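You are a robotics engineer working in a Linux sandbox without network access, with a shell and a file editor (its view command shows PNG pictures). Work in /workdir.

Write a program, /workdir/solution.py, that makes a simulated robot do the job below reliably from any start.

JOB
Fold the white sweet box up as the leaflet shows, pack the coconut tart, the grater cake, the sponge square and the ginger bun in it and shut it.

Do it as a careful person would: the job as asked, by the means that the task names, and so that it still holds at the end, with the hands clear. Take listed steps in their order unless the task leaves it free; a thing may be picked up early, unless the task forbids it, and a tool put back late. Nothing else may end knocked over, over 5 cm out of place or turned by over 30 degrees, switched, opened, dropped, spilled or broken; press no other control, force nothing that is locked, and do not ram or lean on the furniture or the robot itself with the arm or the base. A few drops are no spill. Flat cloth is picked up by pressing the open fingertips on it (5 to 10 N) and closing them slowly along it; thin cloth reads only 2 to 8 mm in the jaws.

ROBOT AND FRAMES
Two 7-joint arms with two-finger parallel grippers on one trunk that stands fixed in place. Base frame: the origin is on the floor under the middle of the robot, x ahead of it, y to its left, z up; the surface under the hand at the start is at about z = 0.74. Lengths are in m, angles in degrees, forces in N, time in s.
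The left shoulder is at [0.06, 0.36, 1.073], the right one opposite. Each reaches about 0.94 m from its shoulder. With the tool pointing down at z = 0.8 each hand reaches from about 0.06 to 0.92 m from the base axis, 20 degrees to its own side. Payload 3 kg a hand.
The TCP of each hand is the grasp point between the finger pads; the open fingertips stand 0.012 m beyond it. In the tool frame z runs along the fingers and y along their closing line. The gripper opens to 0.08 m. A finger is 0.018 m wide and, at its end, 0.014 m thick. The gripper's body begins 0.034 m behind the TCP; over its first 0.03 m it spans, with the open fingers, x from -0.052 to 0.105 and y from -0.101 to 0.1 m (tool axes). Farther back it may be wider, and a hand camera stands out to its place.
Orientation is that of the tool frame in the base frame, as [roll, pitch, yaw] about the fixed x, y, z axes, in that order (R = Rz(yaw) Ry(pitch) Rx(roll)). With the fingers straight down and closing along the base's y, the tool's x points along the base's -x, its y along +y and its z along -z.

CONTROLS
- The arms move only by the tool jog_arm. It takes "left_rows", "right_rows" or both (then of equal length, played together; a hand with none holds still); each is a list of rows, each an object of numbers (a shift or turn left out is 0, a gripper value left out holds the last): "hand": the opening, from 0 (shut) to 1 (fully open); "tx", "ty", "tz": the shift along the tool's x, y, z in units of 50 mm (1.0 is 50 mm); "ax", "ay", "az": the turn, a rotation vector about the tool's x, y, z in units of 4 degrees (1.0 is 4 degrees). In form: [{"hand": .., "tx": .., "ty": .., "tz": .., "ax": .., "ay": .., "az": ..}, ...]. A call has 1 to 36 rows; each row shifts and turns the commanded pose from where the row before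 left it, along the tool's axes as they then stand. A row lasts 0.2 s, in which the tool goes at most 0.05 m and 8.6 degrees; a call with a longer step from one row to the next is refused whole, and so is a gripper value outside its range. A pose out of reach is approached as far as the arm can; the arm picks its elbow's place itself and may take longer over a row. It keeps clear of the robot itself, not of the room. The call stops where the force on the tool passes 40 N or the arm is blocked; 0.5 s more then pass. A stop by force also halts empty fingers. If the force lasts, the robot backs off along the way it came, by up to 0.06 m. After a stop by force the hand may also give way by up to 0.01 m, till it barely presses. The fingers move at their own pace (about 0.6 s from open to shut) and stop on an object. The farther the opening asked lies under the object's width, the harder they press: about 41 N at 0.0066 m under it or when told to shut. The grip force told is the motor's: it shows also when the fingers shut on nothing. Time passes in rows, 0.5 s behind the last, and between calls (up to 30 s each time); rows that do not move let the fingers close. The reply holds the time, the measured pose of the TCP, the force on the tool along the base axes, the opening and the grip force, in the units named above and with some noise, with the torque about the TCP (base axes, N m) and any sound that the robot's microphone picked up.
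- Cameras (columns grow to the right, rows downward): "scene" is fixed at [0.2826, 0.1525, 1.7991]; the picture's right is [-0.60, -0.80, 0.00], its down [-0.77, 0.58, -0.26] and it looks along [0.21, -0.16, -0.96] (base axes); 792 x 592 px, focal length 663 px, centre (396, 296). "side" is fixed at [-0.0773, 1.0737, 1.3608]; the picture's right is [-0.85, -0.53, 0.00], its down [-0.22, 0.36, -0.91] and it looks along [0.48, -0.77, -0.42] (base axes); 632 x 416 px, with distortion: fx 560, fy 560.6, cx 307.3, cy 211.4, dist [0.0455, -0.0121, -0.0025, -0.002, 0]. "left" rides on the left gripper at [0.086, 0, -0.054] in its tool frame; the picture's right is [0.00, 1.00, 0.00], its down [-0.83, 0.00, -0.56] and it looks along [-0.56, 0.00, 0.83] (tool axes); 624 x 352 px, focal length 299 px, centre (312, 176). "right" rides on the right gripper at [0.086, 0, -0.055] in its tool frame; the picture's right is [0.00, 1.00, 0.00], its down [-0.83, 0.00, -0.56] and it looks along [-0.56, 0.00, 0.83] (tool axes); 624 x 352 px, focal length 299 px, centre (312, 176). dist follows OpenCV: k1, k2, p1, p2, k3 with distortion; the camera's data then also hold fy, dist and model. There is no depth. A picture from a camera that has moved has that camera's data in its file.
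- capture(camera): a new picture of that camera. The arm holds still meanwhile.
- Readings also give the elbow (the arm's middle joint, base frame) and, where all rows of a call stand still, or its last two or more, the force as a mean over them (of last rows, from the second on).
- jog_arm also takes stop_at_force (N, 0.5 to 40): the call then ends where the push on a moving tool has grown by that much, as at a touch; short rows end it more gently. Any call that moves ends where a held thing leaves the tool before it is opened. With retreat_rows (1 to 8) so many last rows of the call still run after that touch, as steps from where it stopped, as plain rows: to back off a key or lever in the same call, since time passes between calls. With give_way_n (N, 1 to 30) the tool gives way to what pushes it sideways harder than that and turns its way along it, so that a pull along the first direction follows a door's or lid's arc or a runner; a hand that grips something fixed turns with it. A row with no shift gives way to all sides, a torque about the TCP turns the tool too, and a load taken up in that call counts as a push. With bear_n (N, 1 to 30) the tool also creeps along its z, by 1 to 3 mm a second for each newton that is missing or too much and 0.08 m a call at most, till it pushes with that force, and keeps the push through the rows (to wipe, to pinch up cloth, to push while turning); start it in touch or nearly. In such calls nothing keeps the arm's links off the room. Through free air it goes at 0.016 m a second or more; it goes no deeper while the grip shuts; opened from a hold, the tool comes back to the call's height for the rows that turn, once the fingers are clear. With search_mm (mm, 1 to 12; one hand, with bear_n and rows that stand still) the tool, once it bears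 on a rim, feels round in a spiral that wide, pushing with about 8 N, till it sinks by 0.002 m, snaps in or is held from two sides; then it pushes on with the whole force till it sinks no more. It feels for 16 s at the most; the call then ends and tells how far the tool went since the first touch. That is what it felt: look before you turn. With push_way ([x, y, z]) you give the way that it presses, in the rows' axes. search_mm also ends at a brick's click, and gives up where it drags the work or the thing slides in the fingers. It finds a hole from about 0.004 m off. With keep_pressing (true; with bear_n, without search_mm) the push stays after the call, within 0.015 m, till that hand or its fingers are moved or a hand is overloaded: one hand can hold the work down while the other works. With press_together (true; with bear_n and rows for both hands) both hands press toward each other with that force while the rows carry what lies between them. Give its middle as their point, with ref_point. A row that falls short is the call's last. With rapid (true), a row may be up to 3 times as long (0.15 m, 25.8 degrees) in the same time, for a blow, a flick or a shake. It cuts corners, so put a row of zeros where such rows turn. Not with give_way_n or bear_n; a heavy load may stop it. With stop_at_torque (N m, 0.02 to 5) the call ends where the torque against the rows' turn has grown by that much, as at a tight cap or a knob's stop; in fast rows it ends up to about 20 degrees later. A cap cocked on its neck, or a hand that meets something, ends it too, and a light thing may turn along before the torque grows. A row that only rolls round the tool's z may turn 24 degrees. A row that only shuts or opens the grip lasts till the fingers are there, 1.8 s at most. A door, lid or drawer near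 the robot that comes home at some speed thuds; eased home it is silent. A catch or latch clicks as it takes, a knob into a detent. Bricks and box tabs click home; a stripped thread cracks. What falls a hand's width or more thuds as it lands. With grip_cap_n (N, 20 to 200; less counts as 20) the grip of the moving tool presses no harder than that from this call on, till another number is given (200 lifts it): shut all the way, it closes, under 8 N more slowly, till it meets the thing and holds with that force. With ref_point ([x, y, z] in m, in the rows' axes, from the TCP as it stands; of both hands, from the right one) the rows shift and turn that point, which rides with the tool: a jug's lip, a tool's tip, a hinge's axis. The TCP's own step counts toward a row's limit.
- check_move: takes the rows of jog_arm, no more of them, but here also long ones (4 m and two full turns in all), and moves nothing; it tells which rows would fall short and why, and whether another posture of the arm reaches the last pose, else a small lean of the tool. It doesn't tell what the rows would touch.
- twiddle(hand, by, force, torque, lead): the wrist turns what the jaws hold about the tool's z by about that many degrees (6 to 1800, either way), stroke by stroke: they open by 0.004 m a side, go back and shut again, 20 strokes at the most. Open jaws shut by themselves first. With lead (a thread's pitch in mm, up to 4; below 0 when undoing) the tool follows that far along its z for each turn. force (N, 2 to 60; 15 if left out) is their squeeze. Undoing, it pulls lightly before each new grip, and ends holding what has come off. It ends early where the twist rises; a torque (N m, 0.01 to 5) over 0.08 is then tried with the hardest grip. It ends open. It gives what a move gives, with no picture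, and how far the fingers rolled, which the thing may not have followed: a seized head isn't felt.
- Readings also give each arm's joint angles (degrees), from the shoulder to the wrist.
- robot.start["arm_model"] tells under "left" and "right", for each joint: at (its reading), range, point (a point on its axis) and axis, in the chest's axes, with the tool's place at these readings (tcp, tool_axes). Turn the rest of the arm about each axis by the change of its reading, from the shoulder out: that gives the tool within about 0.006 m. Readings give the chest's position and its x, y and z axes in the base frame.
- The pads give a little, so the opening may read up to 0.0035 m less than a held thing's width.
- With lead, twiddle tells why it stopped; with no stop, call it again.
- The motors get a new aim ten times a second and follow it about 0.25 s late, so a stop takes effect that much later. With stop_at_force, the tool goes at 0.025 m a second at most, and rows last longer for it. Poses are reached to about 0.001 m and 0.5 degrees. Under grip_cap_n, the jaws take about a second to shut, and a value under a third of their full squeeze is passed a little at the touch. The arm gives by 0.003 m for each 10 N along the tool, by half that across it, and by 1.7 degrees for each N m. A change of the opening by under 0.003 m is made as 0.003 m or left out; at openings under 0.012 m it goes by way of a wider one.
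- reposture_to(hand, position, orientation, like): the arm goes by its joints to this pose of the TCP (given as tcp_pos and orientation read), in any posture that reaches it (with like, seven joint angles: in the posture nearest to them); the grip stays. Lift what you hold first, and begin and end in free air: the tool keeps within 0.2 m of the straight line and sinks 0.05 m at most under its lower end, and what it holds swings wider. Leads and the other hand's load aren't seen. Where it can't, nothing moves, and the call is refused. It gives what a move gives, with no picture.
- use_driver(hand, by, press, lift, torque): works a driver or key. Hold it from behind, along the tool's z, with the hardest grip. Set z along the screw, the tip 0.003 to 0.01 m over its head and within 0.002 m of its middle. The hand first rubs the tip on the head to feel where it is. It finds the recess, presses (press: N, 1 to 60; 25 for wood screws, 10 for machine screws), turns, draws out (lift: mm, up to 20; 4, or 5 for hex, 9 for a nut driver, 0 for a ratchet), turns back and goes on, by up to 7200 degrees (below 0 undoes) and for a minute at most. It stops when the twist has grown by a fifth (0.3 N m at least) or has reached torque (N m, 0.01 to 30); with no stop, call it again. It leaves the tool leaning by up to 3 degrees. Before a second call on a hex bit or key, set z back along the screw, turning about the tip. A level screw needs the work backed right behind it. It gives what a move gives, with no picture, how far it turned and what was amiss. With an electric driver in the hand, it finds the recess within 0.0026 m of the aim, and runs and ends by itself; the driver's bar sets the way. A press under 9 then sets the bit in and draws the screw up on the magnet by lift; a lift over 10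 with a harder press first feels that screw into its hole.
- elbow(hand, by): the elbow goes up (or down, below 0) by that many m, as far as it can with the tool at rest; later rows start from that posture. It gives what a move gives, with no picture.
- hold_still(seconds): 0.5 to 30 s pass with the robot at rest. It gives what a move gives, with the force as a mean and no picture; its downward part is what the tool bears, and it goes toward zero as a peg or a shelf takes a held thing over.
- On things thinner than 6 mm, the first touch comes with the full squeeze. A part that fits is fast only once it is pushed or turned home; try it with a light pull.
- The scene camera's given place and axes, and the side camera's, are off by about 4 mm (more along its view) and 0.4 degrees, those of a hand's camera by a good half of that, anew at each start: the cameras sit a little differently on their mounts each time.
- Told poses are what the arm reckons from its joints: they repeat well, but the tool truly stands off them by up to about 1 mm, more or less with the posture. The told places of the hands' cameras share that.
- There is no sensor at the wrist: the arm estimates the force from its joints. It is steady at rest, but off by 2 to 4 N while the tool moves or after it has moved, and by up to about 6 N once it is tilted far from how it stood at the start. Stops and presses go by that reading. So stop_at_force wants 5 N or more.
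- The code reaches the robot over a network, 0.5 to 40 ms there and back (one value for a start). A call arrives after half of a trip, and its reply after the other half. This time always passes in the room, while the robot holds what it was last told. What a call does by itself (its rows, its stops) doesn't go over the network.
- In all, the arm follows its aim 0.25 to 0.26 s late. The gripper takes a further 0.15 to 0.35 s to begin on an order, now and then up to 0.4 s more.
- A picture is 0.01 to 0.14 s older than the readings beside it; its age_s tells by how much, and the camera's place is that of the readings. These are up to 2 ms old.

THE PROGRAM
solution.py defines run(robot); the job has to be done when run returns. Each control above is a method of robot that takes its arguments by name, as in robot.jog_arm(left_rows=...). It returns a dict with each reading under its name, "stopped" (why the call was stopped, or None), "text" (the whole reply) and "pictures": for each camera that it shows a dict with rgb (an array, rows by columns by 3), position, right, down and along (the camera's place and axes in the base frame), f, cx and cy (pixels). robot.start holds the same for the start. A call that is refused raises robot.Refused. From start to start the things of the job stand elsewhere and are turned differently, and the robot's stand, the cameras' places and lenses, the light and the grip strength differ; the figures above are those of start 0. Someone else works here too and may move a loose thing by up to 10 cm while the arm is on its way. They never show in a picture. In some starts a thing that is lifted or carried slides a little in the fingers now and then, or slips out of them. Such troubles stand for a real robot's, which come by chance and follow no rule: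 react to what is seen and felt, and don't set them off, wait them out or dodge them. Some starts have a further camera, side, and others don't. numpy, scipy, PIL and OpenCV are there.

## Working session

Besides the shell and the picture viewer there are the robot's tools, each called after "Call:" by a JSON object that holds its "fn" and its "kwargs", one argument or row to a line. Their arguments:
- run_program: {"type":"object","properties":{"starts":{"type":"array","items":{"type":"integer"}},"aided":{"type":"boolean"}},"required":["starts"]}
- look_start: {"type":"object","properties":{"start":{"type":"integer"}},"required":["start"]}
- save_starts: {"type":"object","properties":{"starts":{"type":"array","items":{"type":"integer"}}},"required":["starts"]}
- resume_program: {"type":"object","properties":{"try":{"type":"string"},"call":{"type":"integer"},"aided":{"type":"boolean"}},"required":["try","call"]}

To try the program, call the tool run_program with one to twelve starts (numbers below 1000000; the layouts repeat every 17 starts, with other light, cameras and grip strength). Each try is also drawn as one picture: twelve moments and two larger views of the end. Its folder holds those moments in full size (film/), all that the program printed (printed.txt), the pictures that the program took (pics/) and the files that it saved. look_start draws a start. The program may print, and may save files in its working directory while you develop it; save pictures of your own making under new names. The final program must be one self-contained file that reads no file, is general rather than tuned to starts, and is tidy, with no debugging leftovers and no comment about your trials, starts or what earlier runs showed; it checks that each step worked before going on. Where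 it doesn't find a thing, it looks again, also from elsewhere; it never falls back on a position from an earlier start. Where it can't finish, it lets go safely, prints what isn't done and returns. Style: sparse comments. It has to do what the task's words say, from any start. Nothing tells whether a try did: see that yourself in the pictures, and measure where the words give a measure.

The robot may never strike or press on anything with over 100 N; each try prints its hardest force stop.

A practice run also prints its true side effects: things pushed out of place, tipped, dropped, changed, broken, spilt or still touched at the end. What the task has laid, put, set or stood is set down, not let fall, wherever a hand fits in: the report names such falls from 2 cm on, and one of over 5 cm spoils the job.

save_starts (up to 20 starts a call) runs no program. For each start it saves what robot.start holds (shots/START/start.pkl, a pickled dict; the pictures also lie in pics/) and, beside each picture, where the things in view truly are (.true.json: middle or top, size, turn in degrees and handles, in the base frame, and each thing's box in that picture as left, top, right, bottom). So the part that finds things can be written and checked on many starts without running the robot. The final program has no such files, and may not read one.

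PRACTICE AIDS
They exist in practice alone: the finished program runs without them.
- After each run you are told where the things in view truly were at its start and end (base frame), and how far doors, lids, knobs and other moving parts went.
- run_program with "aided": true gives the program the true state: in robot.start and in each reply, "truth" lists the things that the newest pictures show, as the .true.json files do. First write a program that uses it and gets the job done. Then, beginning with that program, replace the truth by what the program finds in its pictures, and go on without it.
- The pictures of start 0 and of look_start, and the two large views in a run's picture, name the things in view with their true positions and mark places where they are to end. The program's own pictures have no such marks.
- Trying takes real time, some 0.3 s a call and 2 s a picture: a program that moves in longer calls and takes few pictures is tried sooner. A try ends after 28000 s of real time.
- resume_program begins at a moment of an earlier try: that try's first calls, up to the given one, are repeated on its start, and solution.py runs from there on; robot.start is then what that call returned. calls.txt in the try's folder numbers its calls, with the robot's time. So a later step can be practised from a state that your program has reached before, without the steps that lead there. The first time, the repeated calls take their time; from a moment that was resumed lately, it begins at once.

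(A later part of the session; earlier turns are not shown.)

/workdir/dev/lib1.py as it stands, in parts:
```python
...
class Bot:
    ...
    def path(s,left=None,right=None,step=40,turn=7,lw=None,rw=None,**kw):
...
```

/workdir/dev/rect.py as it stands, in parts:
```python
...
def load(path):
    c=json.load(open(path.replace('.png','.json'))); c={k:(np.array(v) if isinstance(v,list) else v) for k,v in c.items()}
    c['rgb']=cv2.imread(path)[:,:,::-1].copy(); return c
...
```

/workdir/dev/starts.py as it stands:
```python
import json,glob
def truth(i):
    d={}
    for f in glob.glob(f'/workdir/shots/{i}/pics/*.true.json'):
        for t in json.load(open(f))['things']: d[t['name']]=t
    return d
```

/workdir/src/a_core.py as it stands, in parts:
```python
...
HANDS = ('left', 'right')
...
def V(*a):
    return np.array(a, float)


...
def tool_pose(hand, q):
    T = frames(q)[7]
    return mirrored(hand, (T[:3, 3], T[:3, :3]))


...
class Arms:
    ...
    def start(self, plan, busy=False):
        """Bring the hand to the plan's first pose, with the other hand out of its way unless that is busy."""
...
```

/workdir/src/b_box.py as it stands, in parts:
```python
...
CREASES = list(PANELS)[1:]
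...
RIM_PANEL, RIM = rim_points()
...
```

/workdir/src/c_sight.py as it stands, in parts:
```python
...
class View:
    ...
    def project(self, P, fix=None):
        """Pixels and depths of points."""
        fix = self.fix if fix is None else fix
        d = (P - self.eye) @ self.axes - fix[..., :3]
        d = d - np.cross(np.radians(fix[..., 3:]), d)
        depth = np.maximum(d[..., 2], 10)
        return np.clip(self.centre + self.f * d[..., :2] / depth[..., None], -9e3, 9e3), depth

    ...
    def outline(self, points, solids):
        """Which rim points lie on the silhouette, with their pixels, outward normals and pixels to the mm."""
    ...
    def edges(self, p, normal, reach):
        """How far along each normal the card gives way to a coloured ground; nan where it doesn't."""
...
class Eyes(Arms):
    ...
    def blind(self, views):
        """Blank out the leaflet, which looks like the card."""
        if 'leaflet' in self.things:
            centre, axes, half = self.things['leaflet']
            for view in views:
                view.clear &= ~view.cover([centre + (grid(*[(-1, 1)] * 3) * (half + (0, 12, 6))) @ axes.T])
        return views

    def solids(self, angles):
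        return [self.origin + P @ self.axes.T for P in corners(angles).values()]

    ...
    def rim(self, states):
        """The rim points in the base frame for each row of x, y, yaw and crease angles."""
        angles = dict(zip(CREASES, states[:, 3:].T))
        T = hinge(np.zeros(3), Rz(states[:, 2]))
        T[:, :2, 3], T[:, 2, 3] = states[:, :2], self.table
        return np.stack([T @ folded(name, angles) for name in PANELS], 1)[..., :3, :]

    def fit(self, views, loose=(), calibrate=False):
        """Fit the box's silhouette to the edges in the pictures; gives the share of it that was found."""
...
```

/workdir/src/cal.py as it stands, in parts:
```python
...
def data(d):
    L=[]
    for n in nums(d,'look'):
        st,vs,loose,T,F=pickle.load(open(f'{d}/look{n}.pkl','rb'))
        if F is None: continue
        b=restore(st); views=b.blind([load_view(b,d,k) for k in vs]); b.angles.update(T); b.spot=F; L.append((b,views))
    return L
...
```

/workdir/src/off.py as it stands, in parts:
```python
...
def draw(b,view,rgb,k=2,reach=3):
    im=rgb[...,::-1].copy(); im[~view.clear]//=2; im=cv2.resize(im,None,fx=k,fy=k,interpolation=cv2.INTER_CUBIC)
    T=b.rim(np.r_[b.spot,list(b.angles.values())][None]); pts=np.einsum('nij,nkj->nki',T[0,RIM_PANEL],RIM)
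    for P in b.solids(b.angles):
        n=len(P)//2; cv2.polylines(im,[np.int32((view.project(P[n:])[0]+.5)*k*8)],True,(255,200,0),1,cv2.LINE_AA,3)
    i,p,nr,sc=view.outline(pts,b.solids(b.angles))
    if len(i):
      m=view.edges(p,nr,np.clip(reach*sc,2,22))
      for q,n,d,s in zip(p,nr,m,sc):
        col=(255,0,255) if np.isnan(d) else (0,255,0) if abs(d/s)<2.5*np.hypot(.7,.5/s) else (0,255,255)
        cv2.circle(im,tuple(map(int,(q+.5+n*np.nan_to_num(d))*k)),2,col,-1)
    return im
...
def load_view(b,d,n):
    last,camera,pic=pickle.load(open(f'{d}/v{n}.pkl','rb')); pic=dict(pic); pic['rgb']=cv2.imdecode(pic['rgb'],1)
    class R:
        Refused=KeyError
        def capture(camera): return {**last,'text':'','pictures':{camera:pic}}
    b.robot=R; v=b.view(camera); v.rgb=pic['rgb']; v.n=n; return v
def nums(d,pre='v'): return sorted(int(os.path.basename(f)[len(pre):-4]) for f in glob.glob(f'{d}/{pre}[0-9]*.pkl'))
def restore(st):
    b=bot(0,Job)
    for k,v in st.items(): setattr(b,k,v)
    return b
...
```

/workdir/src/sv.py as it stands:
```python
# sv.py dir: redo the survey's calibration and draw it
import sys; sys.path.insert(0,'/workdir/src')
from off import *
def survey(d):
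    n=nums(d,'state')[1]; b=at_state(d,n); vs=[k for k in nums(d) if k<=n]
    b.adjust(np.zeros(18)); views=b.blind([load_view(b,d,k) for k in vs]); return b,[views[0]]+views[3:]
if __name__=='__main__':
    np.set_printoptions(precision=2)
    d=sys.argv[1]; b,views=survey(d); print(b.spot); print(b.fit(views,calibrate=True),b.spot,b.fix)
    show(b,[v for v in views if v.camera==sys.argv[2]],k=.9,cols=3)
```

View /tmp/m.png

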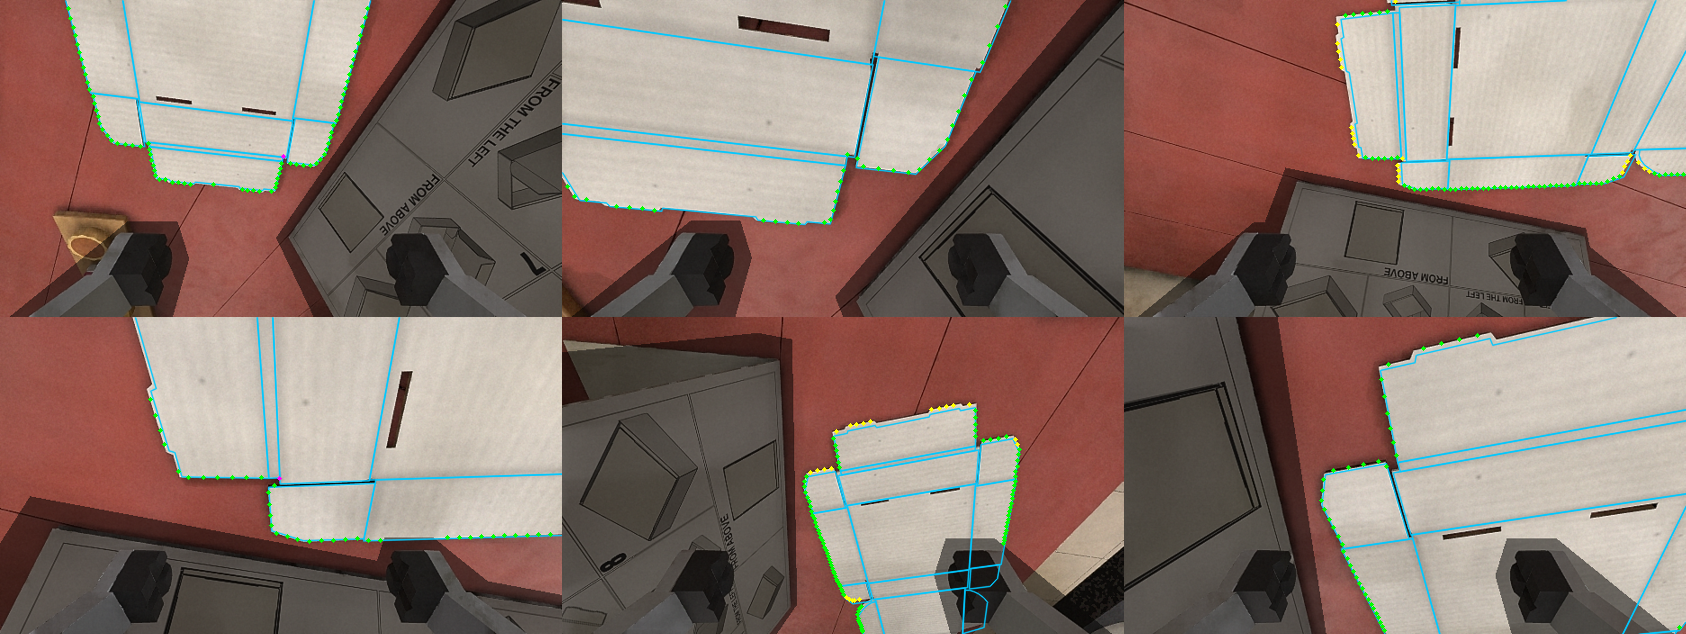

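```bash
cd /workdir && cat > /tmp/p.py <<'E'
import sys; sys.path.insert(0,'/workdir/src')
from sv import *
np.set_printoptions(precision=2)
for d in ['runs/092_start%d'%k for k in (0,1,2,7,8,10)]+['runs/088_start3']:
    F=pickle.load(open(f'{d}/look{nums(d,"look")[0]}.pkl','rb'))[4]
    print(d,F)
    for c in HANDS:
        b,views=survey(d); vs=[v for v in views if v.camera==c]
        b.fit(vs,calibrate=True); print('  ',c[0],len(vs),b.spot-F,b.fix[c])
E
python /tmp/p.py; grep -h " hold " runs/092_*/log.txt runs/088*/log.txt | cut -c1-60 | sort -k3,3
```

```text
runs/092_start0 [533.   143.     4.62]
   l 6 [ 1.34 -0.    0.01] [-1.12 -1.62 -4.39 -0.35 -0.09 -0.1 ]
   r 6 [-0.55 -1.36  0.09] [ 0.13 -2.27  1.72 -0.15  0.01 -0.06]
runs/092_start1 [382.   224.   -15.82]
   l 6 [ 0.75 -0.42  0.04] [ 1.89 -0.55 -1.67 -0.26 -0.01  0.15]
   r 6 [-0.12 -0.32  0.11] [ 1.86 -0.63  5.43 -0.15 -0.12 -0.09]
runs/092_start2 [517.   191.    50.13]
   l 6 [0.92 0.11 0.24] [ 3.06 -0.09 -4.04 -0.16  0.29  0.01]
   r 6 [2.35 0.2  0.16] [ 0.17  0.36 -1.61  0.07  0.15  0.11]
runs/092_start7 [593.   156.    23.73]
   l 6 [ 0.1   0.05 -0.44] [-0.91  0.47  2.99 -0.35 -0.11 -0.02]
   r 6 [ 0.71 -4.28  0.14] [ 0.26  1.11  2.75 -0.21 -0.03  0.21]
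runs/092_start8 [594.   172.    25.99]
   l 6 [ 0.57 -0.04  0.17] [ 0.7  -0.94  0.39  0.23  0.25  0.  ]
   r 6 [ 0.68 -0.73  0.33] [ 1.64 -0.27  3.5   0.01  0.01  0.12]
runs/092_start10 [635.   219.     5.08]
   l 6 [ 0.66 -0.38 -0.23] [-1.88  0.3  -1.09 -0.07 -0.07  0.15]
   r 6 [-0.91 -0.83  0.02] [ 0.23  0.09  0.8  -0.14 -0.15  0.01]
runs/088_start3 [500.   208.    -7.01]
   l 6 [-0.3   0.09 -0.23] [-0.51 -3.32 -0.56 -0.19 -0.03  0.05]
   r 6 [ 0.08 -2.01 -0.17] [-1.02 -0.86 -0.77  0.2  -0.04 -0.05]
212 hold l[  1. 130.  17.] e[ 0.5 -0.2  6.7] w70.4/0 RS?=84 
222 hold l[ -0. 129.  17.] e[-0.2 -0.4  6.9] w69.8/0 RS?=83 
225 hold l[ -0. 130.  17.] e[-0.1 -0.1  6.8] w69.7/0 LS?=83 
227 hold l[  0. 130.  17.] e[0.4 0.4 6.7] w69.6/0 RS?=83 RB=
254 hold l[  1. 130.  17.] e[0.7 0.2 6.8] w69.6/0 RB=88 RS?=
151 hold r[   1. -175.   16.] e[ 0.5 -0.4  7.1] w69.5/0 RS=6
161 hold r[   1. -174.   14.] e[0.6 0.7 5.6] w70.3/0 RS=68 L
164 hold r[   0. -175.   16.] e[0.4 0.3 7.2] w70.5/1 LS=60 R
164 hold r[   1. -174.   16.] e[1.  0.7 6.8] w70.6/1 RS=61 L
180 hold r[  -0. -175.   16.] e[-0.4  0.4  7. ] w69.6/0 RS=6
102 hold r[-107.  -49.   18.] e[ 0.2 -0.6  7.9] w0.0/26 RS=6
104 hold r[-107.  -49.   17.] e[ 0.6 -0.3  7.5] w0.0/30 RS=6
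115 hold r[-107.  -48.   17.] e[0.7 0.4 7.2] w0.0/26 RS=69 b
105 hold r[-108.  -48.   18.] e[-0.1  0.3  8.1] w0.0/25 RS=6
115 hold r[-108.  -48.   17.] e[0.  0.1 7.6] w0.0/18 RS=68 b
120 hold r[-108.  -49.   18.] e[-0.3 -0.2  7.8] w0.0/25 RS=6
44 hold r[-48. -48.  17.] e[0.3 0.9 8.5] w70.0/0  box[0.4 1.
44 hold r[-48. -49.  18.] e[ 0.2 -0.2  8.9] w70.0/0  box[1. 
44 hold r[-48. -49.  18.] e[ 0.4 -0.1  9. ] w70.4/1  box[-0.
46 hold r[-48. -48.  18.] e[0.2 0.5 9.1] w69.9/0  box[ 0.5 -
54 hold r[-48. -49.  15.] e[ 0.8 -0.2  6.2] w69.6/0  box[3.6
54 hold r[-48. -49.  17.] e[0.3 0.  8.3] w70.2/0  box[0.8 0.
44 hold r[-49. -49.  18.] e[0.5 0.6 9. ] w69.9/0  box[ 1.  -
```

```bash
cd /workdir && grep -E " (hold|squeeze|seize|shut|over|bent|flip|ear) " runs/092_start7/log.txt | cut -c1-150; echo; grep -E " (hold|squeeze|shut) " runs/092_start10/log.txt | cut -c1-150; python - <<'E'
import pickle,numpy as np,sys
sys.path.insert(0,'/workdir/src')
from off import *
for i in (0,1,2,3,7,8,10):
    s=pickle.load(open(f'/workdir/shots/{i}/start.pkl','rb'))
    print(i,s['chest position'],np.round(np.array(s['chest axes'])*1000)[0],[ (tool_pose(h,V(*s[h+'_joint angles']))[0]-1000*V(*s[h+'_tcp_pos'])) for h in HANDS], [np.round(np.array(s['arm_model'][h]['joints'][0]['point'] if isinstance(s['arm_model'][h],dict) and 'joints' in s['arm_model'][h] else 0)*1000,1) for h in HANDS])
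E
```

```text
54 hold r[-48. -49.  15.] e[ 0.8 -0.2  6.2] w69.6/0  box[3.6 2.3 1. ] 0 t0
60 squeeze l[98. 26. 14.] e[4.4 1.  1.5] w61.4/5  box[-1.4  2.3  1. ] 1 t0
69 squeeze l[98. 26. 14.] e[4.7 1.1 1.8] w61.2/4  box[-1.6  3.1  1. ] 1 t0
85 shut l[121.  -0.  26.] e[ 0.6 -0.1  4.2] w11.2/37 RS=26 box[-0.2  0.7  1. ] 0 t0
87 flip l[100.   0.  49.] e[-0.   0.3  0.1] w2.2/38 RS=64 box[-3.4  1.   2. ] 0 t0
89 bent l[56.  0. 45.] e[ 0.3  0.3 -0.4] w2.1/38 RS=120 box[0.2 1.6 1. ] 0 t0
102 seize l[96. 40. 47.] e[-0.2 -0.2 -0.7] w2.3/38 RS=71 box[-1.1 -0.6  2. ] 0 t0
115 hold r[-107.  -48.   17.] e[0.7 0.4 7.2] w0.0/26 RS=69 box[-0.8  1.9  2. ] 0 t0
122 seize l[96. 22. 50.] e[-0.7  0.1 -0.2] w2.1/38 RS=72 box[-0.8 -0.2  2. ] 0 t0
137 make_room near flip 0.2s
145 shut r[-119.    0.   26.] e[0.6 0.2 4.8] w11.7/37 RS=69 LS=26 box[-0.   1.2  1. ] -0 t0
147 flip r[-99.  -0.  49.] e[-0.4 -0.3  0.4] w2.2/38 RS=69 LS=66 box[0.9 0.1 3. ] -0 t1
149 bent r[-64.  -1.  50.] e[ 0.2 -0.6  0.2] w2.1/38 RS=68 LS=107 box[1.9 0.1 4. ] -0 t2
161 hold r[   1. -174.   14.] e[0.6 0.7 5.6] w70.3/0 RS=68 LS=60 box[-1.8  4.5  2. ] 0 t0
168 over l[62. 10. 36.] e[2.1 0.3 6.1] w0.0/28 RS=146 RF=-20 LS=60 RB=-21 box[-0.7  3.1  1. ] 1 t0
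179 over l[-60.  10.  35.] e[ 0.5 -0.5  4.6] w0.0/29 RS=84 RF=-6 LS=147 LF=-25 LB=-25 RB=-6 box[2.5 3.1 1. ] -1 t0
190 seize l[ 93. 133.  41.] e[-0.   0.1 -0.3] w2.2/38 RS=84 RF=-6 LS?=84 LF=-8 LB?=-8 RB=-8 box[0.7 0.6 2. ] 0 t0
192 ear l[67. 39. 44.] e[-0.5  0.5  0.1] w2.3/38 RS=83 RF=-6 LS=84 LF=-8 LB=-8 RB=154 box[ 2.7 -0.5  1. ] 1 t0
205 seize l[-92. 133.  41.] e[-0.1 -0.2 -0.8] w2.2/38 RS?=83 RF=-6 LS=87 LF=-8 LB=-10 RB?=88 box[-0.9  1.   2. ] 0 t0
207 ear l[-64.  38.  43.] e[ 1.2 -0.3  0.2] w2.5/38 RS=83 RF=-6 LS=86 LF=-8 LB=155 RB=88 box[-0.9  1.   2. ] 0 t0
222 hold l[ -0. 129.  17.] e[-0.2 -0.4  6.9] w69.8/0 RS?=83 RF=-6 LS?=84 LF=-8 LB=88 RB=88 box[-0.2 -0.3  2. ] 1 t0
229 seize r[  90. -125.   40.] e[-0.5 -0.3  0.5] w2.5/38 RS=85 RF=-7 LS?=84 LF?=-8 LB=88 RB=88 box[-0.7  4.5  2. ] 0 t0
231 ear r[ 43. -65.  47.] e[-1.6  4.4  4.1] w2.6/38 RS=84 RF=108 LS?=84 LF?=-8 BW=-3 LB=88 LID=3 RB=88 box[0.3 4.4 3. ] 0 t1
244 seize r[ -91. -126.   40.] e[-0.6 -0.7  0.5] w2.6/38 RS?=84 RF?=60 LS=87 LF=-11 LB=88 RB=88 box[-1.8  6.   2. ] 0 t0
246 ear r[-43. -67.  43.] e[0.7 3.3 0.7] w2.6/38 RS?=84 RF=60 LS=86 LF=107 BW=-4 LB=88 LID=3 RB=88 box[-2.8  5.1  4. ] -1 t0
258 squeeze r[   1. -157.   13.] e[ 1.1 -5.6  0.2] w60.8/5 RS?=84 RF=60 LS?=84 LF=60 LB=88 RB=88 box[-1.9  4.6  2. ] -0 t0
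268 shut r[   0. -177.   28.] e[0.3 0.5 4.2] w8.6/38 WT=24 RS?=84 RF=60 IW=8 LS?=84 LF=59 LB=88 RB=88 box[-2.4  3.9  2. ] 0 t0
270 flip r[   0. -157.   53.] e[ 0.4 -1.4  0.5] w2.1/37 FW=5 WT=49 RS?=84 RF=60 IW=14 LS?=84 LF=59 LB=88 RB=88 box[-2.5  2.9  1. ] 0 t0

44 hold r[-49. -49.  18.] e[0.5 0.6 9. ] w69.9/0  box[ 1.  -0.4  1. ] 0 t0
50 squeeze l[97. 27. 14.] e[3.6 1.7 1.6] w61.6/5  box[-2.5  1.6  1. ] 1 t0
59 squeeze l[97. 27. 14.] e[3.3 2.  1.8] w61.6/6  box[-2.8  1.3  1. ] 0 t0
68 squeeze l[98. 26. 15.] e[3.9 1.4 2.1] w61.6/5 RS=2 box[-1.4  0.5  1. ] 1 t0
85 shut l[120.  -0.  29.] e[-0.2 -0.1  4.6] w9.6/34 RS=29 box[-1.6  0.1  1. ] 0 t0
102 hold r[-107.  -49.   18.] e[ 0.2 -0.6  7.9] w0.0/26 RS=69 box[ 0.3 -0.   2. ] -0 t0
134 shut l[-119.    0.   25.] e[0.7 0.4 4.1] w11.7/34 LS=24 RS=68 box[2.9 0.7 1. ] 1 t0
164 hold r[   0. -175.   16.] e[0.4 0.3 7.2] w70.5/1 LS=60 RS=69 box[0.6 0.8 2. ] 0 t0
225 hold l[ -0. 130.  17.] e[-0.1 -0.1  6.8] w69.7/0 LS?=83 LB=89 LF=-7 RS?=84 RB=88 RF=-5 box[-0.8  0.4  1. ] 0 t0
261 squeeze r[   1. -157.   14.] e[ 1.4 -5.6  1.5] w60.8/5 LS?=84 LB=88 LF=60 RS?=84 RB=88 RF=60 box[-1.1  2.   2. ] 0 t0
270 squeeze r[   1. -157.   14.] e[ 0.8 -5.3  1.5] w61.1/5 LS?=84 LB=88 LF=60 RS?=84 WT=4 RB=88 RF=60 box[-1.2  2.2  2. ] 1 t0
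280 shut r[  -0. -176.   32.] e[-0.2  1.5  4.7] w9.6/34 LS?=84 LB=88 LF=60 RS?=84 WT=23 RB=88 RF=60 IW=10 box[-0.4  1.4  2. ] 0 t0
0 [-0.0001, -0.0002, 1.0729] [1000.   -0.    0.] [array([-0.4,  0.4, -0.1]), array([-0.2,  0.3, -0.3])] [np.int64(0), np.int64(0)]
1 [-0.0, -0.0002, 1.073] [1000.   -0.    0.] [array([0.1, 0.9, 0. ]), array([ 0.1, -0.2,  0.2])] [np.int64(0), np.int64(0)]
2 [0.0001, -0.0, 1.0731] [1000.   -0.    0.] [array([0.2, 0.2, 0.6]), array([ 0.1,  0.2, -0.2])] [np.int64(0), np.int64(0)]
3 [0.0001, 0.0, 1.073] [1000.    0.    0.] [array([ 0.1,  0.6, -0.4]), array([-0. ,  0.3, -0. ])] [np.int64(0), np.int64(0)]
7 [-0.0, 0.0001, 1.0729] [1000.   -0.    0.] [array([-0.2,  0.2, -0.2]), array([0.6, 0.3, 0.9])] [np.int64(0), np.int64(0)]
8 [-0.0, -0.0001, 1.073] [1000.    0.    0.] [array([ 0. , -0.1,  0.1]), array([ 0.2,  0.5, -0.1])] [np.int64(0), np.int64(0)]
10 [-0.0001, -0.0, 1.073] [1000.   -0.    0.] [array([ 0.1,  0.2, -0.2]), array([-0.2, -0.1,  0. ])] [np.int64(0), np.int64(0)]
```

```bash
cd /workdir && cat > src/cal2.py <<'E'
# joint offsets + camera offsets from all views of a run, given the true box
import sys; sys.path.insert(0,'/workdir/src')
from off import *
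from sv import survey
def twist(hand,q,dq):
    a,b=tool_pose(hand,q),tool_pose(hand,q+dq); R=b[1]@a[1].T
    return R,b[0]-R@a[0]
def data(d):
    L=[]; F0=None
    for n in nums(d,'look'):
        st,vs,loose,T,F=pickle.load(open(f'{d}/look{n}.pkl','rb'))
        if F is None: continue
        if F0 is None:
            F0=F; b,views=survey(d); b.spot=F; b.angles=dict.fromkeys(CREASES,0.); L.append((b,views))
        b=restore(st); views=b.blind([load_view(b,d,k) for k in vs]); b.angles.update(T); b.spot=F; L.append((b,views))
    for b,views in L:
        for v in views:
            last=pickle.load(open(f'{d}/v{v.n}.pkl','rb'))[0]
            if v.camera!='scene': v.q=V(*last[v.camera+'_joint angles']); v.eye0,v.axes0=v.eye,v.axes
    return L
def setx(v,x):
    R,t=twist(v.camera,v.q,x[6:13]); Rw=Rotation.from_rotvec(x[16:19],degrees=True).as_matrix(); c=V(560,200,740)
    v.eye,v.axes,v.fix=Rw@(R@v.eye0+t-c)+c+x[13:16],Rw@R@v.axes0,x[:6]
def solve(L,hand,sq,sw,sr,verbose=False):
    sig=np.r_[2.5,2.5,3.7,.25,.25,.25,[sq]*7,[sw]*3,[sr]*3]; x=np.zeros(19)
    for reach in (10,7,5,3,2,2):
        A,B,M=[np.diag(1/sig)],[-x/sig],[]
        for b,views in L:
            T=b.rim(np.r_[b.spot,list(b.angles.values())][None]); points=np.einsum('nij,nkj->nki',T[0,RIM_PANEL],RIM); solids=b.solids(b.angles)
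            for v in views:
                if v.camera!=hand: continue
                setx(v,x); index,p,normal,scale=v.outline(points,solids)
                if not len(index): continue
                miss=v.edges(p,normal,np.clip(reach*scale,2,22))/scale; noise=np.hypot(.7,.5/scale); J=[]
                for e in np.eye(19):
                    setx(v,x+.01*e); J.append(((v.project(points[index,0])[0]-p)*normal).sum(-1)/.01/scale)
                w=np.nan_to_num(1/(2*noise)/np.hypot(1,miss/np.maximum(.4*reach,noise)))
                A.append(np.array(J).T*w[:,None]); B.append(np.nan_to_num(miss)*w); M.append(miss)
        x=x+np.linalg.lstsq(np.vstack(A),np.concatenate(B),rcond=None)[0]
    M=np.abs(np.concatenate(M)); return x,np.nanmedian(M),np.nanpercentile(M,85),np.isnan(M).mean()
if __name__=='__main__':
    np.set_printoptions(precision=2)
    for d in sys.argv[2:]:
        L=data(d); print(d)
        for sq,sw,sr in ((1e-4,1e-4,1e-4),(1e-4,3,1e-4),(1e-4,3,.4),(.3,1e-4,1e-4)):
            x,*m=solve(L,sys.argv[1],sq,sw,sr); print('  ',V(*m),x[:6],x[6:13] if sq>.01 else x[13:])
E
python src/cal2.py right runs/092_start7 runs/088_start3 runs/092_start2; python src/cal2.py left runs/092_start7 runs/092_start10
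```

```text
runs/092_start7
   [1.21 2.8  0.15] [ 1.71  2.92  5.38 -0.26 -0.09  0.09] [-0.  0. -0.  0.  0. -0.]
   [0.72 2.18 0.12] [ 0.5   2.57  3.9  -0.16 -0.06  0.29] [-1.36  3.91 -0.51  0.    0.   -0.  ]
   [0.68 2.28 0.11] [ 0.51  3.65  2.74  0.02 -0.04  0.13] [-0.93  4.19 -1.06  0.25  0.05 -0.13]
   [0.35 0.8  0.11] [0.51 2.64 5.37 0.05 0.04 0.09] [-0.68  0.15  0.88 -0.25  0.15  0.03  0.09]
runs/088_start3
   [0.53 1.42 0.11] [-1.85 -0.44 -1.03  0.14  0.1  -0.15] [-0.  0.  0.  0. -0. -0.]
   [0.43 0.95 0.11] [-0.88 -1.55  0.02  0.17 -0.01 -0.15] [ 0.26  1.85  1.56  0.   -0.    0.  ]
   [0.36 0.85 0.11] [-0.74 -0.94  0.51  0.37 -0.06 -0.04] [-0.15  1.78  2.16  0.13 -0.2   0.19]
   [0.38 0.86 0.11] [-0.75 -1.11  0.86  0.36 -0.08 -0.09] [ 0.12 -0.18 -0.04 -0.04  0.01  0.05 -0.07]
runs/092_start2
   [0.55 1.42 0.12] [ 0.33  0.57 -1.79  0.23  0.31  0.13] [-0.  0. -0. -0.  0. -0.]
   [0.48 1.01 0.12] [-0.99  0.48 -1.49  0.2   0.32  0.2 ] [-1.67  0.06 -0.01 -0.    0.   -0.  ]
   [0.47 1.   0.13] [-0.73  0.29 -1.64  0.16  0.29  0.15] [-1.42  0.19 -0.1  -0.05  0.15 -0.02]
   [0.41 0.99 0.12] [-0.36  1.1  -2.74  0.15  0.24  0.2 ] [ 0.04  0.19  0.04 -0.16 -0.05  0.18  0.07]
runs/092_start7
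   [0.48 1.3  0.06] [-1.13  0.36  2.48 -0.26 -0.17 -0.32] [-0. -0. -0. -0.  0.  0.]
   [0.42 0.95 0.05] [-0.54  1.12  2.25 -0.27 -0.16 -0.36] [-0.88 -0.29 -0.72 -0.    0.    0.  ]
   [0.39 0.88 0.06] [-0.69  1.48  2.55 -0.15 -0.15 -0.24] [-0.81 -0.01 -0.48 -0.22  0.03  0.15]
   [0.44 0.91 0.06] [-0.5   0.66  3.1  -0.28 -0.19 -0.17] [-0.12 -0.09  0.1   0.16  0.11 -0.03  0.07]
runs/092_start10
   [0.39 1.12 0.1 ] [-3.18 -0.15 -2.51  0.02  0.06  0.  ] [-0.  0. -0.  0.  0.  0.]
   [0.29 0.66 0.1 ] [-2.08  0.9  -2.47  0.   -0.03 -0.04] [-1.15  0.58 -0.78 -0.    0.   -0.  ]
   [0.28 0.66 0.1 ] [-2.1   0.94 -2.49  0.01 -0.02 -0.05] [-1.17  0.62 -0.8  -0.01  0.01 -0.02]
   [0.28 0.71 0.1 ] [-2.24  0.37 -2.14 -0.04 -0.02  0.02] [-0.   -0.08 -0.03  0.17 -0.01 -0.04  0.02]
```

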